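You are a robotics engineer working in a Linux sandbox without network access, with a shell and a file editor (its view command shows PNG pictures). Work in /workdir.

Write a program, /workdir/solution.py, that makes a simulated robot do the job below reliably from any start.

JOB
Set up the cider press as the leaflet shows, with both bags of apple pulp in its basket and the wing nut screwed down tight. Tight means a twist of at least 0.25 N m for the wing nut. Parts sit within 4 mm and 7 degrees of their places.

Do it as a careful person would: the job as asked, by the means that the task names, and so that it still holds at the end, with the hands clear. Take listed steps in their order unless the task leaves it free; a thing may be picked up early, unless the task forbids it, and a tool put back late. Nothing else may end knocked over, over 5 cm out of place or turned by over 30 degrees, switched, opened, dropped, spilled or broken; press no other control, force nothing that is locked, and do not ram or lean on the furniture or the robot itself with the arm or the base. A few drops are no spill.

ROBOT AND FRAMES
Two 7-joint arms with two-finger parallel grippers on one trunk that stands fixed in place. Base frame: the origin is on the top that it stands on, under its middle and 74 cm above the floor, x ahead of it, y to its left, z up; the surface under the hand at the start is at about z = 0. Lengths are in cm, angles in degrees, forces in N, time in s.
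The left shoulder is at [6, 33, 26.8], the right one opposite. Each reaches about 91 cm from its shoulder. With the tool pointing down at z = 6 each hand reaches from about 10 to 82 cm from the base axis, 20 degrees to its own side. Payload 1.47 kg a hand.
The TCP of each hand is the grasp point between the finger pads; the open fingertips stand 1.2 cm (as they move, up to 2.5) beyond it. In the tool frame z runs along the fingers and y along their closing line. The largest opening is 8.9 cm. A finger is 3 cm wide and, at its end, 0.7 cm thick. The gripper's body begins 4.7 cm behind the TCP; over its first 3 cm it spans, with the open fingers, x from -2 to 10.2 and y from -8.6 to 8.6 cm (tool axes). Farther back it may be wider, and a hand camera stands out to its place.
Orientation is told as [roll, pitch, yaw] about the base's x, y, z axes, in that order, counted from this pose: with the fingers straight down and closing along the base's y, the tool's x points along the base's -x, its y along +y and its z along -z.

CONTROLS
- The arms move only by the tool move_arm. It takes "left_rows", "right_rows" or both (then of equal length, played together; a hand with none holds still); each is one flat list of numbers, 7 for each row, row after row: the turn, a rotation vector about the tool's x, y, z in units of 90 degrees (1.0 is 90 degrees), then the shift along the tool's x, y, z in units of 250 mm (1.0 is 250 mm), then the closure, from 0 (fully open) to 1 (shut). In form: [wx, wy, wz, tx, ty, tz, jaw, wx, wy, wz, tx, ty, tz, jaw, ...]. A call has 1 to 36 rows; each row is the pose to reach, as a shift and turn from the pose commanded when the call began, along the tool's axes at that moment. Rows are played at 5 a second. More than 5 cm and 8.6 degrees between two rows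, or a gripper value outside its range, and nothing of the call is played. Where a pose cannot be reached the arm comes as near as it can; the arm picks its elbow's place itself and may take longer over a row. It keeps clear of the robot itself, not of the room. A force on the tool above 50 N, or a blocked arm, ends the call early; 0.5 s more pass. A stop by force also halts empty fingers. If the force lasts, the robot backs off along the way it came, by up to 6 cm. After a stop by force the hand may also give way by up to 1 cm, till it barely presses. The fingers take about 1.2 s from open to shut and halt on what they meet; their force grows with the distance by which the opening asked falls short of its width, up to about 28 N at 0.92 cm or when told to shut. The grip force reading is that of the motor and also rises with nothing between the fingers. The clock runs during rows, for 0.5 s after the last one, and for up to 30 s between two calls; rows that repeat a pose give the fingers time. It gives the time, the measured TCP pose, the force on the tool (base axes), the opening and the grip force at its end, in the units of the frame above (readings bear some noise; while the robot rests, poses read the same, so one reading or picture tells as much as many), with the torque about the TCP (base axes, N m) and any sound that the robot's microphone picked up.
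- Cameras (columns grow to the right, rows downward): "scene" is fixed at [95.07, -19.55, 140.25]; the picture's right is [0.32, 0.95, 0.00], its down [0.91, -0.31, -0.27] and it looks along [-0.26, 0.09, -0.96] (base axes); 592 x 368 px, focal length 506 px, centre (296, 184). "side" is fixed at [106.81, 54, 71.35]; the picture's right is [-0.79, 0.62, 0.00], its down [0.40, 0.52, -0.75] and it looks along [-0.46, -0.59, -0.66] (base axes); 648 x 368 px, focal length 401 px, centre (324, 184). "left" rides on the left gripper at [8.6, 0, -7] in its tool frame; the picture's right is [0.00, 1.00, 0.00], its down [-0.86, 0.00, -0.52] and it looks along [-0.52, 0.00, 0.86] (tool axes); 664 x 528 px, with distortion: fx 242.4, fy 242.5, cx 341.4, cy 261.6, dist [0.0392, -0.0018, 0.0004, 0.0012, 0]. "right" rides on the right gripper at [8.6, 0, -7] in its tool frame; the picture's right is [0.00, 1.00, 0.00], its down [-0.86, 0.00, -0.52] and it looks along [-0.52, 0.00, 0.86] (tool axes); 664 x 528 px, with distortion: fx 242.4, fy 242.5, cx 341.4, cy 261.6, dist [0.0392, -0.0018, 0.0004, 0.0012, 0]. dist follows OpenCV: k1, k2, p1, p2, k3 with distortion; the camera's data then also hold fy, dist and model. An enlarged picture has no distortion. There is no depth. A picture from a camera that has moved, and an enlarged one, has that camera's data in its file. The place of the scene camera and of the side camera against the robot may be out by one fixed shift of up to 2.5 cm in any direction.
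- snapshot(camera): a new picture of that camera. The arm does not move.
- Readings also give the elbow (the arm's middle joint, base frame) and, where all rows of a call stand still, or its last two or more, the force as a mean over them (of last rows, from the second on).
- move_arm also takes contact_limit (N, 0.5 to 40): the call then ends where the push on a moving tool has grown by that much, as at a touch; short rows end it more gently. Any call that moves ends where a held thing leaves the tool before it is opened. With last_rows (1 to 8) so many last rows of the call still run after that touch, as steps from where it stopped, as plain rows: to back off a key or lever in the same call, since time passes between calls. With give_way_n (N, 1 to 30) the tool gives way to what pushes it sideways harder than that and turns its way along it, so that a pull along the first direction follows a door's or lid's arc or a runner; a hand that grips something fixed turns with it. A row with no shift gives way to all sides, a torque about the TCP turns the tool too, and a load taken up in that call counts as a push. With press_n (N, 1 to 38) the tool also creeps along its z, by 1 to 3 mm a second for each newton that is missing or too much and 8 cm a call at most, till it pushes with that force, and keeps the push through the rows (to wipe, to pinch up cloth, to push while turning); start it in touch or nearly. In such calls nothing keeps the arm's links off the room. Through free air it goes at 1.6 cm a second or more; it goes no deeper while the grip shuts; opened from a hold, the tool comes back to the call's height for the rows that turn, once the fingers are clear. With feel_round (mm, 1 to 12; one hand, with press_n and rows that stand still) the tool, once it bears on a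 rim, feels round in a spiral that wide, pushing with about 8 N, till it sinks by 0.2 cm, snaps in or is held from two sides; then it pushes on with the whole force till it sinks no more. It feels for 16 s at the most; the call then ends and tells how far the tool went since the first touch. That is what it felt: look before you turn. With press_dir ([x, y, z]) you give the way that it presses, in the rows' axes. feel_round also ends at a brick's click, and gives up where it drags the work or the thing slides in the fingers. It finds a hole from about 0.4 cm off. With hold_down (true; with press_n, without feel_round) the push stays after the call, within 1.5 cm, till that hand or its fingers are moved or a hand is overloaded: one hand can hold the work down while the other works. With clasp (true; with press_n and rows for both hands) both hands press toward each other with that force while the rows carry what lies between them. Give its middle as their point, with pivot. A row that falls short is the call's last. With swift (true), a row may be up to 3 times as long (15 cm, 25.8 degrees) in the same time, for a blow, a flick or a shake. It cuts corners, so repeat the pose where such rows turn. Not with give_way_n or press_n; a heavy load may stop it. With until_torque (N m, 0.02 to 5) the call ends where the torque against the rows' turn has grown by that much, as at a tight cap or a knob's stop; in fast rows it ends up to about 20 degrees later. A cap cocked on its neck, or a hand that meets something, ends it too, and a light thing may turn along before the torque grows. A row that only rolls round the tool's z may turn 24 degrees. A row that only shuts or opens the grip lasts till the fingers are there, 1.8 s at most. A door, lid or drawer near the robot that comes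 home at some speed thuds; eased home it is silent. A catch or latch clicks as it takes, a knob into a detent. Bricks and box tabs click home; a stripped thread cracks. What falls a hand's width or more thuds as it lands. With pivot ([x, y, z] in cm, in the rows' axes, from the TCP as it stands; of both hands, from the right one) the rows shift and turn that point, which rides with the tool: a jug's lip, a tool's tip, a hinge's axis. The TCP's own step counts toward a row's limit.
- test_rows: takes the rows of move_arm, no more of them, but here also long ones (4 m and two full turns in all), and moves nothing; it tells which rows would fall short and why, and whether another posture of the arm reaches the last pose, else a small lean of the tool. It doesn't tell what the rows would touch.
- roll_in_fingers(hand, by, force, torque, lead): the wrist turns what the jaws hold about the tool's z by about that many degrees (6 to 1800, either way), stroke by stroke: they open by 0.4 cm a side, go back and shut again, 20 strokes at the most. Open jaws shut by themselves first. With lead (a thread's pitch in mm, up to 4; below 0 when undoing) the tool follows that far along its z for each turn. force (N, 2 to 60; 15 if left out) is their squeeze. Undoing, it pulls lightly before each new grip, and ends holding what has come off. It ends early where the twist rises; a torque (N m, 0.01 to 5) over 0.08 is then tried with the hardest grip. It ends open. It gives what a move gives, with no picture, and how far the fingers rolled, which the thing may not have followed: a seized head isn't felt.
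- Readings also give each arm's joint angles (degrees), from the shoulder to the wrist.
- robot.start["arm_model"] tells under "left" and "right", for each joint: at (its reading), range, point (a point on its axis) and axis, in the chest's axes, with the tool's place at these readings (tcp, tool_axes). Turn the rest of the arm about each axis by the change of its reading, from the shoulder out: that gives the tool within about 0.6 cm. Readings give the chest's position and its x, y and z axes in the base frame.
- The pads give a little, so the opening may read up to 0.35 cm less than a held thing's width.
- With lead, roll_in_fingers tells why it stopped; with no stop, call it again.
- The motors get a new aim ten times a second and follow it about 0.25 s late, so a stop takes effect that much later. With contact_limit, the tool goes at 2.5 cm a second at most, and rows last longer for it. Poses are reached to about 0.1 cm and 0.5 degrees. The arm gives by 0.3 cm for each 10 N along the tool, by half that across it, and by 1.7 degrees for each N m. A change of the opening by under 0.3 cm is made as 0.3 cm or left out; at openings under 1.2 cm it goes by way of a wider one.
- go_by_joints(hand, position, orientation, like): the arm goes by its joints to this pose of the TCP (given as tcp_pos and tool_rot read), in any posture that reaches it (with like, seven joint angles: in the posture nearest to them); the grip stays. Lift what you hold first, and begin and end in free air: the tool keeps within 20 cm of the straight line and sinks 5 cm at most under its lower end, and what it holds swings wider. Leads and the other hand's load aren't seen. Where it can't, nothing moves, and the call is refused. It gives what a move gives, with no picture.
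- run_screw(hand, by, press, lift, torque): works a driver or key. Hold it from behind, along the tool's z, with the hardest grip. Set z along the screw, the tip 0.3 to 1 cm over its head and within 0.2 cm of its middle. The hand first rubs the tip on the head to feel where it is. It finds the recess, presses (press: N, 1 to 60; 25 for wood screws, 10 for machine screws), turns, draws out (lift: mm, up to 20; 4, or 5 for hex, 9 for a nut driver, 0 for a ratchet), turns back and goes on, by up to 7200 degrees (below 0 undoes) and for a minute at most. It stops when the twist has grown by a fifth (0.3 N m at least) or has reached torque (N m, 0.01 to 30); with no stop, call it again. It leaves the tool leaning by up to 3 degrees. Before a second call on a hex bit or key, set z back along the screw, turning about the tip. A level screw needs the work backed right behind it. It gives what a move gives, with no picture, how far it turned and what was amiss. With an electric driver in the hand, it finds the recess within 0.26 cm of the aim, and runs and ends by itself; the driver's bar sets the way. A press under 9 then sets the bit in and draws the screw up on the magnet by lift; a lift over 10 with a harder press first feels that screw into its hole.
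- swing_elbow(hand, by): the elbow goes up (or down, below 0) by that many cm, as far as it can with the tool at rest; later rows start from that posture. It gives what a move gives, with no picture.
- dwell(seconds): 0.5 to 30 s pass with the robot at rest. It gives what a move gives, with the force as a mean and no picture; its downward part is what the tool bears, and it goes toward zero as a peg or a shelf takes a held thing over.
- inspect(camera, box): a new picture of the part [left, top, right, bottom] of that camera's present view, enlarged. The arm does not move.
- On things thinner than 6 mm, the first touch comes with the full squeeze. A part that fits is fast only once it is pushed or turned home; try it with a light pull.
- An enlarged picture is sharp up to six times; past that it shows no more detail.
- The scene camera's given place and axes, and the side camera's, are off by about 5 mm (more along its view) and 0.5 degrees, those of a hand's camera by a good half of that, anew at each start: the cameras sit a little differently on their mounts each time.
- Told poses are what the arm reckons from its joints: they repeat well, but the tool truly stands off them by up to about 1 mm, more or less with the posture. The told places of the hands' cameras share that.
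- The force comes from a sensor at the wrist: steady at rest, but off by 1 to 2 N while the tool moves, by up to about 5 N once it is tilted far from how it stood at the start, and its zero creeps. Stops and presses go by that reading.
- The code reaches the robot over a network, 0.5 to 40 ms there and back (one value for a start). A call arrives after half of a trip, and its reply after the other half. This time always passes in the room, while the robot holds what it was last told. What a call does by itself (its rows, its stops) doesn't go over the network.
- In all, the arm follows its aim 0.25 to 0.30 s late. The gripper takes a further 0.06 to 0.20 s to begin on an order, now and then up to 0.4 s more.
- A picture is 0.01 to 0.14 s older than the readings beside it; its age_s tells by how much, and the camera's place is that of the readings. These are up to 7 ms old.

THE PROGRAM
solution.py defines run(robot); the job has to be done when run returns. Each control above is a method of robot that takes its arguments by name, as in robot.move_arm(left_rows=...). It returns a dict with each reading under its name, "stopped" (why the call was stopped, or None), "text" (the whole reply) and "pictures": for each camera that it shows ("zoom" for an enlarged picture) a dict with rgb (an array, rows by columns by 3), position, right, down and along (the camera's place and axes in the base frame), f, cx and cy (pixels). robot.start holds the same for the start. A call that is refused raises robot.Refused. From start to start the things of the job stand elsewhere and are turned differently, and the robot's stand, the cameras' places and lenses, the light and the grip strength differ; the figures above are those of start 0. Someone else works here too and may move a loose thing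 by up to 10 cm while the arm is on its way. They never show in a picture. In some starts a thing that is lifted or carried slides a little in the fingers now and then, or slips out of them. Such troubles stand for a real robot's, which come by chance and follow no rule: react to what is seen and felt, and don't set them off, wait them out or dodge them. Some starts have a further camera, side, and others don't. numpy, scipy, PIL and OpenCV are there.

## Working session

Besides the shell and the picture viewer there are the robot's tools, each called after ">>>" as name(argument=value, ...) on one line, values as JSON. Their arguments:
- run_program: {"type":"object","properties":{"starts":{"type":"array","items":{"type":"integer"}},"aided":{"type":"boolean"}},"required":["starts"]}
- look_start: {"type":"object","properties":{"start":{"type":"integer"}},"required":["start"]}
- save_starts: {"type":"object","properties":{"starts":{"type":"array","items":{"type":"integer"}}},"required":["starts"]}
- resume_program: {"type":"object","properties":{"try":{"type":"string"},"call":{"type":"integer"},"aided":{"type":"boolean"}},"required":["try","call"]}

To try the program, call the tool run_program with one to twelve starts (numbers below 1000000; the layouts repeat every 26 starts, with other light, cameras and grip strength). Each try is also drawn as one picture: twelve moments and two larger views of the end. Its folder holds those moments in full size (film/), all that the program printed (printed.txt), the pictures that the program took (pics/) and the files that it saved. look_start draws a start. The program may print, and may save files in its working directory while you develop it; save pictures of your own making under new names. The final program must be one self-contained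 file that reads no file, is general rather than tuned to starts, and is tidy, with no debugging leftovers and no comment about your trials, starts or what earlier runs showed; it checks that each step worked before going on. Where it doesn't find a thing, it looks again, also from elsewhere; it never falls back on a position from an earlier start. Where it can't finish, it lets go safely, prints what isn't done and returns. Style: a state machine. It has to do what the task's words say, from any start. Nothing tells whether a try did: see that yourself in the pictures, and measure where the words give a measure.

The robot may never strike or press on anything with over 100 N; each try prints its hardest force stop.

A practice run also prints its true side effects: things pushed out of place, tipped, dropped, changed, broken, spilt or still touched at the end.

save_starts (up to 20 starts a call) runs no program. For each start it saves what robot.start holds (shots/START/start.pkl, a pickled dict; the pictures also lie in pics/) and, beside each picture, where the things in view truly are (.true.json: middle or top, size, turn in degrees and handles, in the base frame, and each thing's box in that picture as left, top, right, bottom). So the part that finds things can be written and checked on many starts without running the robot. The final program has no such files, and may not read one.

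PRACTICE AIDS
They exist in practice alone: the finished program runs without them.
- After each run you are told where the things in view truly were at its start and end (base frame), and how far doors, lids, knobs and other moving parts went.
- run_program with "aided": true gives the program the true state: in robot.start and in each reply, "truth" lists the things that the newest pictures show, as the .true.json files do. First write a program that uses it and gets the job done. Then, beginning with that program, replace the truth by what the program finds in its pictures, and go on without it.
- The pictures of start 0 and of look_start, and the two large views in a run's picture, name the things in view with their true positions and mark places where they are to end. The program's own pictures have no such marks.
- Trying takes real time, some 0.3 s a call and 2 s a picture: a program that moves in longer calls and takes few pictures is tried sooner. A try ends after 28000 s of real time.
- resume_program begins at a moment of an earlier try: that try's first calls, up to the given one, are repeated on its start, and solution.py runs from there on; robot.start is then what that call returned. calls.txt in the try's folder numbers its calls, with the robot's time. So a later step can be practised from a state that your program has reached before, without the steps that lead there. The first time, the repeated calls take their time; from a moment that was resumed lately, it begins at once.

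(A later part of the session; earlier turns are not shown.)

View /workdir/runs/030_start61/film.png

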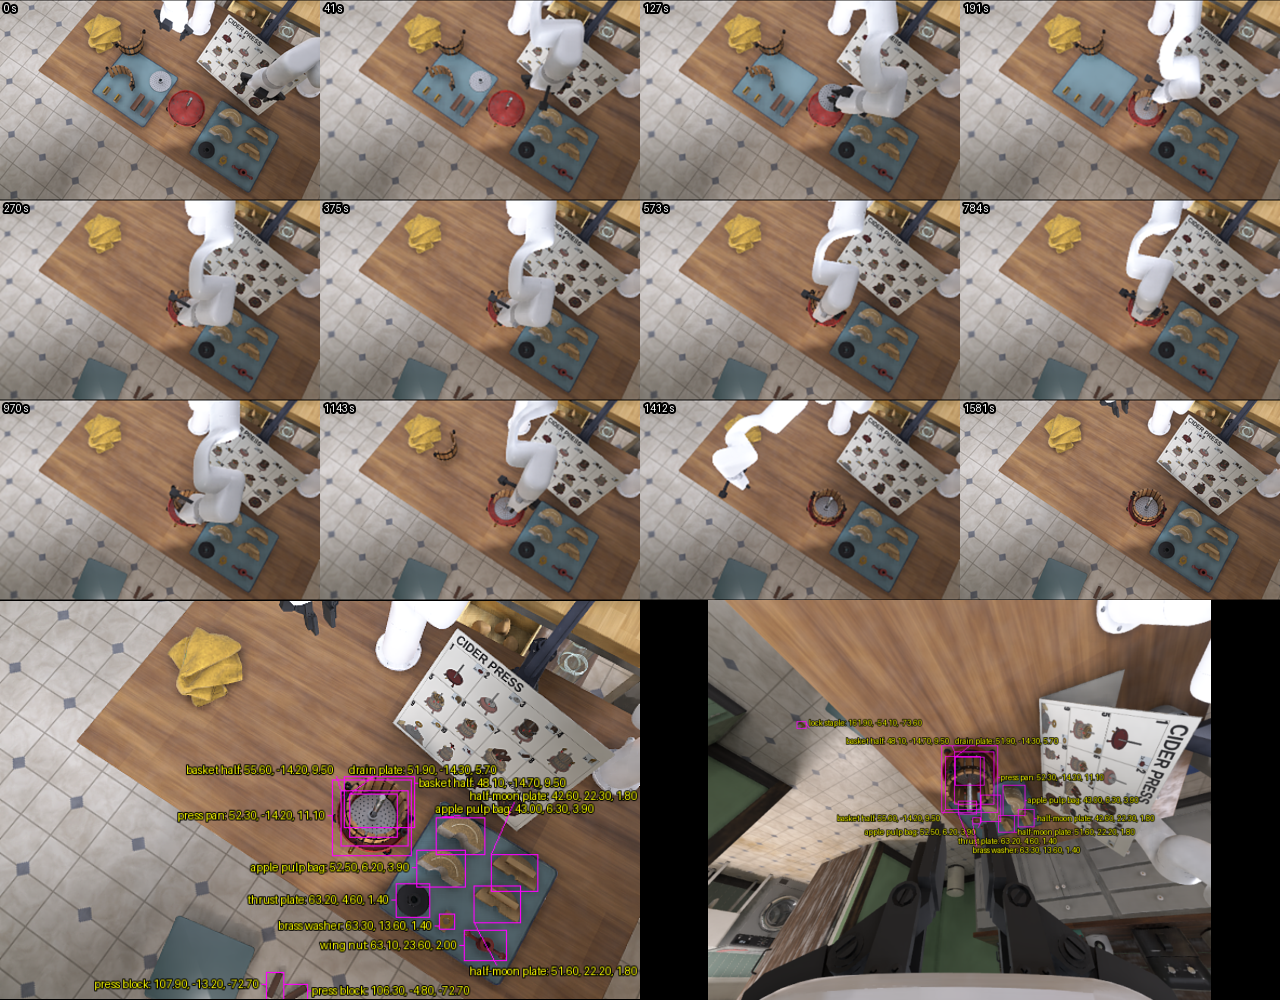

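```bash
cd /workdir; wc -l dev/p*.py; cat build.sh
```

```text
   93 dev/p1.py
  245 dev/p2.py
  329 dev/p3.py
  347 dev/p4.py
  109 dev/p5.py
  439 dev/p6.py
 1562 total
#!/bin/bash
# build.sh dev|final [extra files]
cd /workdir/dev
if [ "$1" = final ]; then cat p1.py p2.py p3.py p4.py p5.py p6.py | grep -v '#dbg$' > ../solution.py
else shift; cat p1.py p2.py p3.py p4.py p5.py p6.py truth.py dbg.py "$@" > ../solution.py; fi
python -m py_compile ../solution.py && wc -l ../solution.py
```

```bash
cd /workdir; cat dev/p6*.py
```

```text
# ---------------------------------------------------------------- the job

CALIBRATION_VIEWS = ((-110, 0, 31, 0), (-55, -15, 30, 0), (0, 0, 33, 10), (0, 0, 33, -10), (55, -15, 30, 0), (110, 0, 31, 0))
PROBES = np.array([(0, 0), *arc(0.17, steps=4)[:-1], *arc(0.33, 30, 390, 6)[:-1]])
STANDING = (0.5, 0.5, 0.3, 2, 2, 4)
NUT_TORQUE, NUT_PITCH_MM, NUT_SEAT = 0.4, 2.0, 19.9
MOST_SETBACKS = 20


class Job:
    """The state machine. Each state is a method that returns the next state; a Trouble leads to `recover`."""

    def __init__(self, robot):
        self.robot = robot
        self.hands = [Hand(robot, "left"), Hand(robot, "right")]
        self.pan = self.leaflet = self.plan = None
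        self.loose, self.seated, self.holders = [], [], []
        self.held = None                    # the carried part in the tool frame
        self.probe = np.zeros(2)            # by how much its way down was felt to lie to the side
        self.scene_shift = np.eye(4)
        self.pan_seen_afar = self.tight = False
        self.retaken = defaultdict(int)
        self.setbacks = 0

    def run(self):
        state = self.prepare
        while state:
            trace(self, state)  #dbg
            try:
                state = state()
            except (Trouble, self.robot.Refused) as trouble:
                print(f"Setback in '{state.__name__}': {trouble}.")
                say("SETBACK", state.__name__, trouble)  #dbg
                self.setbacks += 1
                state = self.recover if self.setbacks <= MOST_SETBACKS else self.withdraw if self.setbacks < MOST_SETBACKS + 3 else self.report

    # ---- what is known of the table

    def things(self, *but):
        return [thing for thing in (self.pan, self.leaflet, *self.seated, *self.loose) if thing and thing not in but]

    def relief(self, *but):
        return Relief([body for thing in self.things(*but) + self.holders for body in thing.bodies()])

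    def free_seats(self, name):
        return [seat for seat in KINDS[name].seats if not any((part.name, part.seat) == (name, seat) for part in self.seated)]

    def missing(self, name):
        return len(self.free_seats(name)) - sum(part.name == name for part in self.loose)

    def basket(self):
        return [part for part in self.seated if part.name == "basket half"]

    def move_press(self, pose):
        for part in self.seated:
            part.pose = pose @ inverse(self.pan.pose) @ part.pose
        self.pan.pose = pose

    # ---- moving and looking

    def fly(self, hand, goal):
        """Bring one hand to a pose while the other keeps out of the way."""
        relief = self.relief()
        self.other(hand).park(relief)
        hand.fly(goal, relief, None if self.held is None else moved(self.held, self.plan.part.shape.corners))

    def other(self, hand):
        return self.hands[hand is self.hands[0]]

    def lookouts(self):
        """Wide views of the table, each from another place."""
        for hand in self.hands:
            hand.park(self.relief())
        view = View(mosaic(self.robot, "scene"))
        view.pose = self.scene_shift @ view.pose
        yield view
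        for radius, bearing, tilt in ((34, 8, 0), (46, -35, -15), (46, 20, -15), (50, -10, -25)):
            for hand in self.hands:
                self.fly(hand, hand.polar(radius, bearing, 44, tilt))
                yield hand.view(mosaic(self.robot, hand.side))

    def sight(self, hand, part, reach):
        """Look for a loose part near where it is thought to be; True if it is there."""
        sought = Thing(part.name + " with holder" * bool(part.holder), part.pose)
        leeway = np.multiply(STANDING, (1, 1, 0.3, 0, 0, 1) if part.holder else 1)
        view = hand.look(sought.corners(), reach + 1)
        match = locate([view], sought, reach, self.things(part), leeway)
        note("sight", [view], sought, match, self.things(part), part.pose)  #dbg
        if match < 0.5:
            return False
        part.pose = sought.pose if lean_of(sought.pose) > 2.5 else upright(sought.pose)
        if part.holder:
            part.holder.pose = part.pose
        return True

    def look_down_on(self, thing):
        """Bring the camera of the nearest hand over a thing, unless it already has a good view; gives that hand."""
        hand = min(self.hands, key=lambda hand: np.linalg.norm(hand.chain.shoulder - thing.pose[:3, 3]))
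        if not hand.overlooks(thing.corners()):
            self.fly(hand, hand.viewpoint(thing.corners().mean(0), self.relief()))
        return hand

    def check_press(self, hand, *parts):
        """Update the places of the pan and the basket from where the hand is; True if they are about where they were."""
        view, pan = hand.look(self.pan.corners(), 1.0), Thing("pan", self.pan.pose)
        match = fit_thing([view], pan, (0.2, 0.2, 0, 0, 0, 1), [*self.seated, *parts], BLURS[2:])
        note("press", [view], pan, match, [*self.seated, *parts], self.pan.pose)  #dbg
        if match < 0.42:
            return False
        self.move_press(pan.pose)
        for half in self.basket():
            before = half.pose  #dbg
            match = fit_thing([view], half, (0.1, 0.1, 0, 0, 0, 1), [*self.things(half), *parts], BLURS[3:])
            note("half", [view], half, match, [*self.things(half), *parts], self.pan.pose @ frame(*half.seat))  #dbg
        return True

    def both_views(self, hand, part):
        """Views of a part at or over the press: from the hand that is there, and from the side by the resting hand."""
        aside = self.other(hand).look(np.r_[self.pan.corners(), part.corners()], 1.5)
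        aside.screens.append(hand.screen())
        before = aside.pose  #dbg
        line_up(aside, self.pan, [*self.seated, part])
        say("line up", (aside.pose - before)[:3, 3])  #dbg
        return [hand.look(part.corners(), 1.5), aside]

    # ---- carrying

    def load(self):
        return Thing(self.plan.part.name, self.plan.hand.pose @ self.held)

    def holding(self):
        return self.held is not None and abs(self.plan.hand.opening - KINDS[self.plan.part.name].width) < 0.5

    def check_load(self):
        """See how the carried part sits between the fingers; True if that is as it was."""
        hand, load = self.plan.hand, self.load()
        if not self.holding():
            raise Trouble(f"the {load.name} has slipped out")
        views = self.both_views(hand, load)
        match = locate_in_jaws(views, load, hand.pose, self.things())
        note("load", views, load, match, self.things(), hand.pose @ self.held)  #dbg
        if match < 0.35:
            raise Trouble(f"the {load.name} cannot be made out between the fingers")
        gap, turn = apart(load.pose, self.load().pose)
        self.held = inverse(hand.pose) @ load.pose
        return gap < 0.4 and turn < 2.5

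    def target(self, height, outward=0.0, along=0.0):
        """The tool pose that holds the carried part level, at a height over its place."""
        plan = self.plan
        x, y, _, yaw = plan.seat
        axes = (self.pan.pose @ frame(yaw=math.degrees(math.atan2(y, x)) if y else yaw))[:2, :2]
        shift = axes @ ([outward, along * np.sign(plan.grip[1, 3])] + self.probe)
        place = self.pan.pose @ plan.place
        if plan.part.name in ("staple", "half-moon plate"):
            place[:, 3] = np.mean([half.pose @ inverse(frame(*half.seat)) @ plan.place[:, 3] for half in self.basket()], axis=0)
        if plan.part.shape.symmetry == ANY_TURN:
            place = place @ frame(yaw=yaw_of(plan.grip @ self.held))
        return frame(*shift, height) @ place @ inverse(self.held)

    def height_left(self):
        """How high the carried part is over its place."""
        return self.load().pose[2, 3] - self.plan.seat[2]

    def lower(self, height, enough, outward=0.0, along=0.0, pace=0.25):
        """Lower the carried part to a height over its place; where it lands higher than `enough`, try again a little to the side."""
        hand = self.plan.hand
        for self.probe in self.probe + PROBES:
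            hand.settle(self.target(self.height_left(), outward, along))
            touched = hand.feel(self.target(height, outward, along), 4.0, pace)
            if not self.holding():
                raise Trouble(f"the {self.plan.part.name} has slipped out")
            say("lower %.1f" % height, self.probe, touched, "left %.2f" % self.height_left(), hand.force)  #dbg
            if not touched or self.height_left() < enough:
                return
            self.check_load()
            if self.height_left() < enough:
                return
            hand.follow([raised(hand.pose, 0.6)], 0.5)
        raise Trouble(f"the {self.plan.part.name} does not go down to its place")

    # ---- states

    def prepare(self):
        for hand in self.hands:
            hand.closure = 0.0
            hand.follow([raised(hand.pose, max(0, 38 - hand.pose[2, 3]))])
            hand.unfold(hand.rest)
        return self.find_press

    def find_press(self):
        """Find the pan, and the leaflet, which the arms have to keep clear of."""
        found = None
        for count, view in enumerate(self.lookouts()):
            for match, leaflet in search(view, "leaflet", TABLE[2:4] + TABLE[8:10], 14, 0)[:1] if not self.leaflet else ():
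                note("leaflet", [view], leaflet, match)  #dbg
                self.leaflet = leaflet if match > 0.5 else None
            for match, rim in search(view, "pan rim", TABLE, 12, 0)[:1] if not found else ():
                note("pan", [view], rim, match)  #dbg
                found, self.pan_seen_afar = (rim if match > (0.3 if self.seated else 0.4) else None), count == 0
            if found and (self.leaflet or count >= 2):
                break
        if not found:
            print("The press pan is not to be seen.")
            return self.withdraw
        self.pan = self.pan or Thing("pan", found.pose)
        self.move_press(frame(*found.pose[:3, 3], yaw_of(self.pan.pose)))
        return self.calibrate

    def calibrate(self):
        """Look at the pan from many sides, to learn both where it stands and how the hands' cameras truly sit."""
        shots, middle = [], self.pan.pose[:3, 3].copy()
        for hand in self.hands:
            hand.watch(middle + [0, 0, 18])
        for hand in self.hands:
            for aim in CALIBRATION_VIEWS:
                goal = hand.aimed(middle, *aim)
                if hand.flight(hand.pose, goal, self.relief(), hand.outline()):
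                    self.fly(hand, goal)
                    shots.append((hand, hand.look(self.pan.corners(), 2.5)))
        if not shots:
            raise Trouble("the pan is out of reach")
        pose, match = calibrate_cameras(shots, self.pan.pose, self.seated)
        note("cal", [view for _, view in shots], Thing("pan", pose), match)  #dbg
        if match < 0.5:
            for hand in self.hands:
                hand.mount_error = np.eye(4)
            self.pan = self.pan if self.seated else None
            raise Trouble("the views of the pan do not agree")
        self.move_press(pose)
        if self.pan_seen_afar:
            self.scene_shift = frame(*pose[:3, 3] - middle) @ self.scene_shift
        return self.find_parts

    def find_parts(self):
        """Find every part that is still to go on, and confirm each from close by."""
        lookouts = self.lookouts()
        while any(map(self.missing, KINDS)):
            view = next(lookouts, None)
            if view is None:
                print("Not to be seen:", ", ".join(filter(self.missing, KINDS)))
                break
            guesses = [guess for name in KINDS if self.missing(name) for guess in guess_parts(view, name, self.things())]
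            guesses = [part for match, part in sorted(guesses, key=lambda guess: -guess[0]) if match > 0.4]
            while True:
                picked = []
                for part in guesses:
                    if self.missing(part.name) and not overlap(part, self.things()):
                        picked.append(part)
                        self.loose.append(part)
                if not picked:
                    break
                for part in sorted(picked, key=lambda part: -part.pose[1, 3]):
                    guesses.remove(part)
                    self.confirm(part)
        return self.choose

    def confirm(self, part):
        try:
            there = self.sight(self.look_down_on(part), part, 2.0) and not overlap(part, self.things(part))
        except OutOfReach:
            there = False
        if not there:
            self.loose.remove(part)
        elif part.holder and part.holder not in self.holders:
            self.holders.append(part.holder)

    def choose(self):
        """Take up the leaflet's next step."""
        name = next((name for name in KINDS if self.free_seats(name)), None)
        if name is None:
            return self.tighten
        plans = [make_plan(part, seat, self.pan, self.hands, self.relief(part))
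                 for part in self.loose if part.name == name for seat in self.free_seats(name)]
        self.plan = best_plan([plan for plan in plans if plan])
        if not self.plan:
            print(f"There is no {name} that can be taken to its place.")
            return self.withdraw
        show_plan(self)  #dbg
        return self.approach

    def still_there(self, reach):
        """Whether the part that is to be taken has stayed within `reach` of where it was."""
        part = self.plan.part
        expected = part.pose
        if not self.sight(self.plan.hand, part, 1.5):
            raise Trouble(f"the {part.name} is not where it was")
        gap, turn = apart(expected, part.pose)
        return gap < reach and turn < 12 * reach

    def approach(self):
        part, hand = self.plan.part, self.plan.hand
        hand.closure = 1 - KINDS[part.name].spread / FULL_OPENING
        self.fly(hand, raised(part.pose @ self.plan.grip, 7))
        return self.grasp if self.still_there(0.8) else self.choose

    def grasp(self):
        part, hand = self.plan.part, self.plan.hand
        take = part.pose @ self.plan.grip
        hand.settle(raised(take, 6))
        if hand.feel(take):
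            if hand.pose[2, 3] > take[2, 3] + 0.5:
                raise Trouble(f"the fingers met something above the {part.name}")
            hand.follow([raised(hand.pose, 0.3)], 0.5)
        if not self.still_there(0.6):
            hand.follow([raised(hand.pose, 7)], 2)
            return self.choose
        hand.set_opening(0, 1)
        self.held, self.probe = inverse(self.plan.grip), np.zeros(2)
        say("width", hand.opening)  #dbg
        if not self.holding():
            raise Trouble(f"the fingers missed the {part.name}")
        self.loose.remove(part)
        hand.follow([raised(hand.pose, 4)], 2)
        return self.carry

    def carry(self):
        name, hand = self.plan.part.name, self.plan.hand
        if not self.holding():
            raise Trouble(f"the {name} has slipped out")
        self.fly(hand, self.target(entry_height(name) + HOVER, KINDS[name].aside))
        if not self.check_press(hand, self.load()):
            raise Trouble("the press is not where it was")
        for _ in range(3):
            steady = self.check_load()
            hand.settle(self.target(entry_height(name), KINDS[name].aside))
            if steady:
                return self.place
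        raise Trouble(f"the {name} does not keep still between the fingers")

    def place(self):
        part, hand, kind = self.plan.part, self.plan.hand, KINDS[self.plan.part.name]
        entry = entry_height(part.name)
        if entry - 2.2 > kind.near:
            self.lower(entry - 2.2, entry - 2.0, kind.aside)
            self.lower(kind.near, kind.near + 0.3, kind.aside, pace=0.5)
            self.check_load()
        sunk = (hand.pose @ inverse(self.plan.grip) - self.load().pose)[2, 3]
        self.lower(max(-0.5, kind.drop - sunk) if kind.drop else -0.5, kind.drop + 0.35, *kind.bias)
        peek("release", hand)  #dbg
        part.pose, part.seat, part.holder = self.target(0) @ self.held, self.plan.seat, None
        self.seated.append(part)
        hand.set_opening(kind.release, 3)
        self.held = None
        hand.follow([raised(hand.pose, 3)], 1.5)
        return self.press_home if kind.drop else self.verify

    def press_home(self):
        """Press a part that had to be let go from above its place with the closed fingertips, till it is felt to sit."""
        part, hand = self.plan.part, self.plan.hand
        peek("dropped", hand)  #dbg
        thumb = part.pose @ frame(KINDS[part.name].thumb) @ self.plan.grip
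        thumb = raised(thumb, part.corners()[:, 2].max() - moved(thumb, gripper_skin(0))[:, 2].min())
        hand.set_opening(0, 1)
        hand.settle(raised(thumb, 3))
        for force in (3.0, 6.0, 12.0):
            touched = hand.feel(raised(thumb, -0.7), force, 0.25)
            height = hand.pose[2, 3] - thumb[2, 3]
            say("thumb", force, touched, "%.2f" % height, hand.force)  #dbg
            if height < 0.6:
                break
        hand.follow([raised(thumb, 4)], 1.5)
        if height >= 0.6:
            print(f"The {part.name} stands {height:.1f} cm too high.")
        return self.verify

    def verify(self):
        """Look whether the part that was just let go sits in its place."""
        part, hand = self.plan.part, self.plan.hand
        self.fly(hand, hand.viewpoint(self.pan.pose[:3, 3], self.relief()))
        if not self.check_press(hand):
            raise Trouble("the press is not where it was")
        place = self.pan.pose @ self.plan.place
        seen = Thing(part.name, place)
        self.seated.remove(part)
        views = self.both_views(hand, seen)
        match = locate(views, seen, 0.75, self.things(), (0.3, 0.3, 0.3, 2, 2, 4))
        note("verify", views, seen, match, self.things(), place)  #dbg
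        self.seated.append(part)
        if match > 0.45:
            part.pose = frame(*seen.pose[:2, 3], place[2, 3], yaw_of(seen.pose))
        return self.choose

    def tighten(self):
        nut, hand = self.seated[-1], self.plan.hand
        pose = tool_frame(nut.pose[:3, 3], heading_of(nut.pose @ self.plan.grip))
        pose[:2, 3] = self.pan.pose[:2, 3]
        pose = raised(pose, KINDS["wing nut"].grips[0][1][2, 3] + 0.2)
        hand.closure = 1 - KINDS["wing nut"].spread / FULL_OPENING
        self.fly(hand, raised(pose, 5))
        hand.settle(raised(pose, 3))
        if hand.feel(pose):
            raise Trouble("the fingers met something above the wing nut")
        for _ in range(5):
            reply = hand.read(self.robot.roll_in_fingers(hand=hand.side, by=1800, force=15, torque=NUT_TORQUE, lead=NUT_PITCH_MM))
            say(reply["stopped"], reply["fingers rolled"], hand.pose[:3, 3] - pose[:3, 3], hand.force)  #dbg
            if "rose to the torque" in (reply["stopped"] or ""):
                self.tight = True
                break
        hand.closure = 1 - KINDS["wing nut"].spread / FULL_OPENING
        hand.follow([raised(hand.pose, 4)], 1.5)
        final(self)  #dbg
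        return self.withdraw

    def clear_hands(self):
        """Put back what is carried, and bring both hands to rest."""
        if self.held is not None:
            part, hand = self.plan.part, self.plan.hand
            if self.holding():
                self.fly(hand, raised(part.pose @ inverse(self.held), 4))
                hand.feel(raised(part.pose @ inverse(self.held), -0.5), 4.0, 0.25)
            hand.set_opening(min(FULL_OPENING, max(hand.opening + 1.0, KINDS[part.name].release)), 3)
            self.held = None
            if part not in self.loose:
                self.loose.append(part)
        for hand in self.hands:
            hand.park(self.relief())

    def recover(self):
        """Make sure again of the press and of the part that was in hand."""
        self.clear_hands()
        if self.plan and self.plan.part in self.loose:
            self.confirm(self.plan.part)
        return self.find_parts if self.pan and self.check_press(self.look_down_on(self.pan)) else self.find_press

    def withdraw(self):
        self.clear_hands()
        return self.report

    def report(self):
        undone = [f"{len(self.free_seats(name))} x {name} not in place" for name in KINDS if self.free_seats(name)]
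        undone += ["wing nut not tight"] * (not self.tight)
        print("Not done: " + "; ".join(undone) + "." if undone else "The press is set up and the wing nut is tight.")


def run(robot):
    Job(robot).run()
```

```bash
cd /workdir; cat dev/p1.py dev/p2.py
```

```text
"""Set up the cider press as its leaflet shows, then screw the wing nut down.

Lengths are in cm and angles in degrees. A pose is a 4 x 4 matrix in the robot's base frame.
The press frame stands on the table under the spindle, with x toward the spout.
"""
import itertools
import math
from collections import defaultdict
from dataclasses import dataclass
from functools import cached_property, lru_cache

import cv2
import numpy as np
from scipy.spatial import ConvexHull
from scipy.spatial.transform import Rotation

TRAY_FLOOR = 0.4
SPINDLE_TOP = 22.3
TALLEST_PART = 10.4
FULL_OPENING = 8.88
ANY_TURN = 24
TABLE = [(x, y) for x in (22, 46, 70, 94) for y in (-60, -36, -12, 12, 36, 60)]
TOOL_AT_REST = np.diag([-1.0, 1.0, -1.0])


class Trouble(Exception):
    """A step did not go as planned."""


class OutOfReach(Trouble):
    """An arm cannot get to a place; it has not moved."""


# ---------------------------------------------------------------- poses

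def wrap(angle):
    return (angle + 180) % 360 - 180


def frame(x=0.0, y=0.0, z=0.0, yaw=0.0):
    c, s = math.cos(math.radians(yaw)), math.sin(math.radians(yaw))
    return np.array([[c, -s, 0, x], [s, c, 0, y], [0, 0, 1, z], [0, 0, 0, 1.0]])


def tool_frame(position, heading, tilt=0.0):
    """Fingers down, camera toward `heading`; `tilt` turns about the closing line and lowers the camera."""
    c, s = math.cos(math.radians(tilt)), math.sin(math.radians(tilt))
    return frame(*position, heading) @ np.array([[c, 0, -s, 0], [0, -1, 0, 0], [-s, 0, -c, 0], [0, 0, 0, 1.0]])


def raised(pose, by):
    return frame(z=by) @ pose


def moved(pose, points):
    return points @ np.swapaxes(pose[..., :3, :3], -1, -2) + pose[..., None, :3, 3]


def yaw_of(pose):
    return math.degrees(math.atan2(pose[1, 0], pose[0, 0]))


def lean_of(pose):
    return math.degrees(math.acos(min(1.0, pose[2, 2])))


def upright(pose):
    return frame(*pose[:3, 3], yaw_of(pose))


def heading_of(tool):
    return math.degrees(math.atan2(tool[0, 1], -tool[1, 1]))


def tilt_of(tool):
    return math.degrees(math.atan2(-tool[2, 0], -tool[2, 2]))


def apart(a, b):
    """Distance and angle between two poses."""
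    turn = Rotation.from_matrix(a[:3, :3].T @ b[:3, :3]).magnitude()
    return np.linalg.norm(a[:3, 3] - b[:3, 3]), math.degrees(turn)


def between(a, b, share):
    pose = np.eye(4)
    turn = Rotation.from_matrix(a[:3, :3].T @ b[:3, :3]).as_rotvec()
    pose[:3, :3] = a[:3, :3] @ Rotation.from_rotvec(turn * share).as_matrix()
    pose[:3, 3] = a[:3, 3] + (b[:3, 3] - a[:3, 3]) * share
    return pose


inverse = np.linalg.inv


# ---------------------------------------------------------------- shapes

def unit(vectors):
    return vectors / (np.linalg.norm(vectors, axis=-1, keepdims=True) + 1e-12)


def arc(radius, first=0.0, last=360.0, steps=None, x=0.0, y=0.0):
    steps = steps or max(3, math.ceil(abs(last - first) / min(12, 20 / radius)))
    angles = np.radians(np.linspace(first, last, steps + 1))
    return np.c_[x + radius * np.cos(angles), y + radius * np.sin(angles)]


def oblong(length, width, x=0.0, y=0.0, turn=0.0):
    corners = np.array([[1, 1, 0], [-1, 1, 0], [-1, -1, 0], [1, -1, 0], [1, 1, 0]]) * [length / 2, width / 2, 0]
    return moved(frame(yaw=turn), corners + [x, y, 0])[:, :2]


def half_ring(inner, outer, chord, rounding=0.01):
    """Outline of the part of a ring that lies beyond x = chord, with rounded corners."""
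    a, b = (math.degrees(math.acos((chord + rounding) / radius)) for radius in (outer - rounding, inner + rounding))
    half = np.concatenate([arc(outer, 0, a, 20)[:-1], arc(rounding, a, 180, 4, *arc(outer - rounding, a, a)[0]),
                           arc(rounding, 180, 180 + b, 3, *arc(inner + rounding, b, b)[0])[:-1], arc(inner, b, 0, 6)])
    return np.r_[half, half[-2::-1] * [1, -1]]


def level(outline, z):
    return np.c_[outline, np.full(len(outline), z)]


def slab(low, high):
    """Corners of a body between two rectangles, each given as x0, x1, y0, y1, z."""
    return np.array([[[[x, y, r[4]] for y in r[2:4]] for x in r[:2]] for r in (low, high)], float)


def planes_of(bodies):
    """The bounding planes of convex bodies, filled up to the same count for each."""
    planes = [np.unique(ConvexHull(body.reshape(-1, 3)).equations.round(4), axis=0) for body in bodies]
    return np.array([np.resize(each, (max(map(len, planes)), 4)) for each in planes], np.float32)


class Shape:
    """A rigid thing: convex bodies that take up room, edges that a camera can see, and patches of known colour."""

    def __init__(self):
        self.bodies, self.patches = [], []
        self.symmetry = 1                   # how many turns about the upright leave it the same
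        self.search_step = 0.5
        self.edges = np.zeros((0, 5, 3))    # middle, direction, the normals of its two faces, length

    @cached_property
    def planes(self):
        return planes_of(self.bodies)

    @cached_property
    def yaws(self):
        """The turns in which it is sought."""
        return np.arange(0, 360 / self.symmetry, 10) if self.symmetry < ANY_TURN else [0]

    @cached_property
    def corners(self):
        return np.concatenate(self.bodies)

    def lines(self, starts, ends, one_face, other_face):
        lengths = np.linalg.norm(ends - starts, axis=-1).ravel()
        counts = np.ceil(lengths / 0.4 + 1e-6).astype(int)
        starts, ends, one_face, other_face = (np.repeat(np.broadcast_to(a, starts.shape).reshape(-1, 3), counts, 0)
                                              for a in (starts, ends, one_face, other_face))
        shares = np.concatenate([(np.arange(count) + 0.5) / count for count in counts])[:, None]
        sizes = np.repeat(lengths / counts, counts)[:, None] * np.ones(3)
        self.edges = np.r_[self.edges, np.stack([starts + shares * (ends - starts), unit(ends - starts), one_face, other_face, sizes], 1)]

    def surface(self, rings):
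        """The edges of a surface through closed outlines, the outside lying to the right of their run from the first to the last."""
        grid = np.array(rings, float)
        up, round_ = np.diff(grid, axis=0), np.diff(grid, axis=1)
        normals = unit(np.cross(round_[:-1] + round_[1:], up[:, :-1] + up[:, 1:]))
        cap = np.broadcast_to([0, 0, 1.0], normals[:1].shape)
        self.lines(grid[:, :-1], grid[:, 1:], np.r_[-cap, normals], np.r_[normals, cap])
        self.lines(grid[:-1, :-1], grid[1:, :-1], np.roll(normals, 1, axis=1), normals)

    def turned(self, profile, x=0.0, y=0.0):
        """A surface of revolution through (radius, z) pairs, from its foot up."""
        steps = len(arc(max(radius for radius, _ in profile))) - 1
        self.surface([level(arc(radius, steps=steps, x=x, y=y), z) for radius, z in profile])

    def mark(self, outline, z):
        """A line on a level face."""
        self.lines(level(outline[:-1], z), level(outline[1:], z), [0, 0, 1.0], [0, 0, -1.0])

    def body(self, outline, low, high):
        self.bodies.append(np.r_[level(outline, low), level(outline, high)])

    def box(self, outline, low, high):
        self.body(outline[:-1], low, high)
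        self.surface([level(outline, low), level(outline, high)])

    def drum(self, radius, low, high, x=0.0, y=0.0):
        self.body(arc(radius, steps=14, x=x, y=y)[:-1], low, high)
        self.turned([(radius, low), (radius, high)], x, y)

    def wall(self, inner, outer, low, high, first=0, last=360, pieces=16):
        cuts = np.linspace(first, last, pieces + 1)
        for a, b in zip(cuts, cuts[1:]):
            self.body(np.r_[arc(outer, a, b, 2), arc(inner / math.cos(math.radians(b - a) / 2), a, b, 1)], low, high)

    def rod(self, start, end, radius, ball=0.0):
        """A round bar with a ball at its end."""
        start, end = np.array(start, float), np.array(end, float)
        length, pose = np.linalg.norm(end - start), frame(*start)
        pose[:3, :3] = Rotation.align_vectors([end - start], [[0, 0, 1]])[0].as_matrix()
        profile = [(radius, 0), (radius, length)] if not ball else [(radius, 0)] + [
            (r, length + z) for r, z in arc(ball, -math.degrees(math.acos(radius / ball)), 85, 9)]
        self.surface([moved(pose, level(arc(r, steps=20), z)) for r, z in profile])
        self.bodies.append(moved(pose, np.r_[level(arc(radius, steps=6), 0), level(arc(radius, steps=6), length)]))
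        if ball:
            self.bodies.append(end + np.concatenate([level(arc(r, steps=6), z) for r, z in arc(ball, -60, 60, 2)]))

    def paint(self, colour, outline, z):
        self.patches += [(colour, point) for point in level(np.array(outline, float), z)]


def build_shapes():
    shapes = defaultdict(Shape)

    pan, rim, spout = shapes["pan"], shapes["pan rim"], shapes["pan spout"]
    for shape in (pan, rim):
        shape.turned([(8.6, 4.0), (9.1, 5.9), (8.68, 5.9), (8.22, 4.5)])
        shape.body(arc(8.6, steps=16), 4.0, 4.5)
        shape.wall(8.6, 9.0, 4.5, 5.9)
        shape.turned([(0.7, 4.5), (0.7, 22.1), (0.6, SPINDLE_TOP)])
        shape.body(arc(0.7, steps=12), 4.5, 22.2)
        shape.paint("red", arc(8.0, steps=12), 4.5)
        shape.paint("red", arc(8.85, steps=12), 5.9)
    for shape in (pan, spout):
        for k in range(6):
            shape.surface([level(oblong(length, 1.0, 7.72 - length / 2, turn=30 + 60 * k), z) for length, z in ((0.54, 4.5), (0.36, 5.2))])
        shape.mark(arc(0.38, 60, 300, 8, x=7.88), 4.5)
        shape.rod((8.6, 0, 4.3), (10.2, 0, 3.8), 0.45, 0.5)
    spout.paint("black", [(7.85, 0)], 4.5)
    spout.paint("brass", [(10, 0)], 4.3)

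    drain = shapes["drain plate"]
    drain.turned([(5.85, 0), (5.7, 0.6)])
    drain.body(arc(5.7, steps=16), 0, 0.6)
    drain.drum(1.3, 0.6, 2.4)
    drain.mark(arc(0.77), 2.32)
    drain.paint("grey", np.r_[arc(3.7, steps=6), arc(4.65, steps=10)], 0.6)

    basket = shapes["basket half"]
    for k in range(-4, 5):
        basket.box(oblong(0.76, 1.7, 6.35, turn=20 * k), 0, 10)
    for z in (1.15, 2.25, 7.9, 9.1):
        basket.mark(arc(6.87, -84, 84), z)
    for side in (1, -1):
        basket.drum(0.75, 7.1, 9.05, 1.15, 7.98 * side)
        basket.mark(arc(0.45, x=1.15, y=7.98 * side), 9.05)
    basket.paint("oak", arc(6.35, -80, 80, 8), 10)
    basket.paint("black", [(1.15, 8), (1.15, -8)], 9.0)

    staple = shapes["staple"]
    staple.box(oblong(3.5, 0.75), 2.5, 4.15)
    for side in (1, -1):
        staple.drum(0.25, 0, 2.5, 1.15 * side)
    staple.paint("brass", [(-1, 0), (0, 0), (1, 0)], 4.2)
    shapes["staple holder"].box(oblong(4.4, 1.8), -0.2, 2.38)

    bag = shapes["bag"]
    bag.surface([level(half_ring(1.6 + inset, 5.6 - inset, 0.32 + inset, 0.6 - inset), z)
                 for inset, z in ((0.35, 0.1), (0.05, 0.33), (0, 0.55), (0, 6.5), (0.1, 6.76), (0.35, 6.9))])
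    bag.wall(1.7, 5.55, 0, 6.8, -78, 78, 5)
    for radius, z, span in ((3.61, 7.07, 66), (3.79, 7.07, 66), (5.65, 4.55, 78), (5.65, 2.35, 78)):
        bag.mark(arc(radius, -span, span), z)
    bag.paint("burlap", np.r_[arc(2.7, -60, 60, 3), arc(4.6, -70, 70, 5)], 7)

    moon = shapes["half-moon plate"]
    moon.surface([level(half_ring(1.0, 5.75, 0.15), z) for z in (0, 1.2)])
    moon.wall(1.0, 5.75, 0, 1.2, -82, 82, 5)
    moon.box(oblong(1.5, 7.2, 3.0), 1.2, 2.8)
    moon.paint("beech", [(3, y) for y in (-2.8, -1.4, 0, 1.4, 2.8)], 2.8)
    moon.paint("beech", [(1.1, 4.4), (1.1, 2.4), (1.1, -2.4), (1.1, -4.4), (4.8, 0)], 1.2)

    shapes["block"].box(oblong(9.2, 2.6), 0, 2.6)
    shapes["block"].paint("walnut", [(x, 0) for x in (-3.6, -1.8, 0, 1.8, 3.6)], 2.6)

    thrust = shapes["thrust plate"]
    thrust.drum(4.0, 0, 0.5)
    thrust.drum(1.5, 0.9, 2.0)
    thrust.mark(arc(0.8), 1.94)
    thrust.paint("black", arc(2.9, steps=10), 0.5)

    washer = shapes["washer"]
    washer.drum(1.7, 0, 0.4)
    washer.mark(arc(0.84), 0.4)
    washer.paint("brass", arc(1.3, steps=8), 0.4)
    shapes["washer holder"].box(oblong(4.9, 2.15), -0.8, 0)

    nut = shapes["wing nut"]
    nut.drum(1.6, 0, 3.2)
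    nut.mark(arc(0.85), 3.2)
    for side in (1, -1):
        nut.rod((1.6 * side, 0, 1.15), (4.6 * side, 0, 1.45), 0.42, 0.8)
    nut.paint("crimson", arc(1.25, steps=6), 3.2)
    nut.paint("crimson", [(4.65, 0), (-4.65, 0)], 1.6)

    leaflet = shapes["leaflet"]
    ridge = np.array([(9.65, 0.2), (-5.3, 26.4), (-9.65, 0.2)])
    cuts = np.r_[-9.65, np.linspace(-5.3, 9.65, 7)]
    for span in zip(cuts, cuts[1:]):
        leaflet.bodies.append(np.array([(x, y, z) for x in span for y in (-21, 21) for z in (0, np.interp(x, *ridge[::-1].T))]))
    board = np.array([(x, y, z) for (x, z), y in zip(ridge[[0, 0, 1, 1, 0]], (-21, 21, 21, -21, -21))])
    leaflet.lines(board[:-1], board[1:], [0, 0, 1.0], [0, 0, -1.0])
    leaflet.patches = [("paper", board[0] + up * (board[3] - board[0]) + [0.1, y, 0]) for up in np.linspace(0.03, 0.97, 5) for y in np.linspace(1, 41, 7)]
    leaflet.search_step, leaflet.yaws = 1.0, np.arange(-80, 81, 10)

    for name in ("staple", "washer"):
        part, holder, both = shapes[name], shapes[name + " holder"], shapes[name + " with holder"]
        both.bodies, both.patches, both.edges = part.bodies + holder.bodies, part.patches, np.r_[part.edges, holder.edges]
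        part.symmetry = holder.symmetry = both.symmetry = 2
        part.search_step = both.search_step = 0.35
    shapes["block"].symmetry = nut.symmetry = 2
    rim.symmetry = drain.symmetry = thrust.symmetry = washer.symmetry = ANY_TURN
    return dict(shapes)


SHAPES = build_shapes()


@dataclass(eq=False)
class Thing:
    name: str
    pose: np.ndarray
    seat: tuple = None
    holder: "Thing" = None

    @property
    def shape(self):
        return SHAPES[self.name]

    def bodies(self):
        return [moved(self.pose, body) for body in self.shape.bodies]

    def corners(self):
        return moved(self.pose, self.shape.corners)
```

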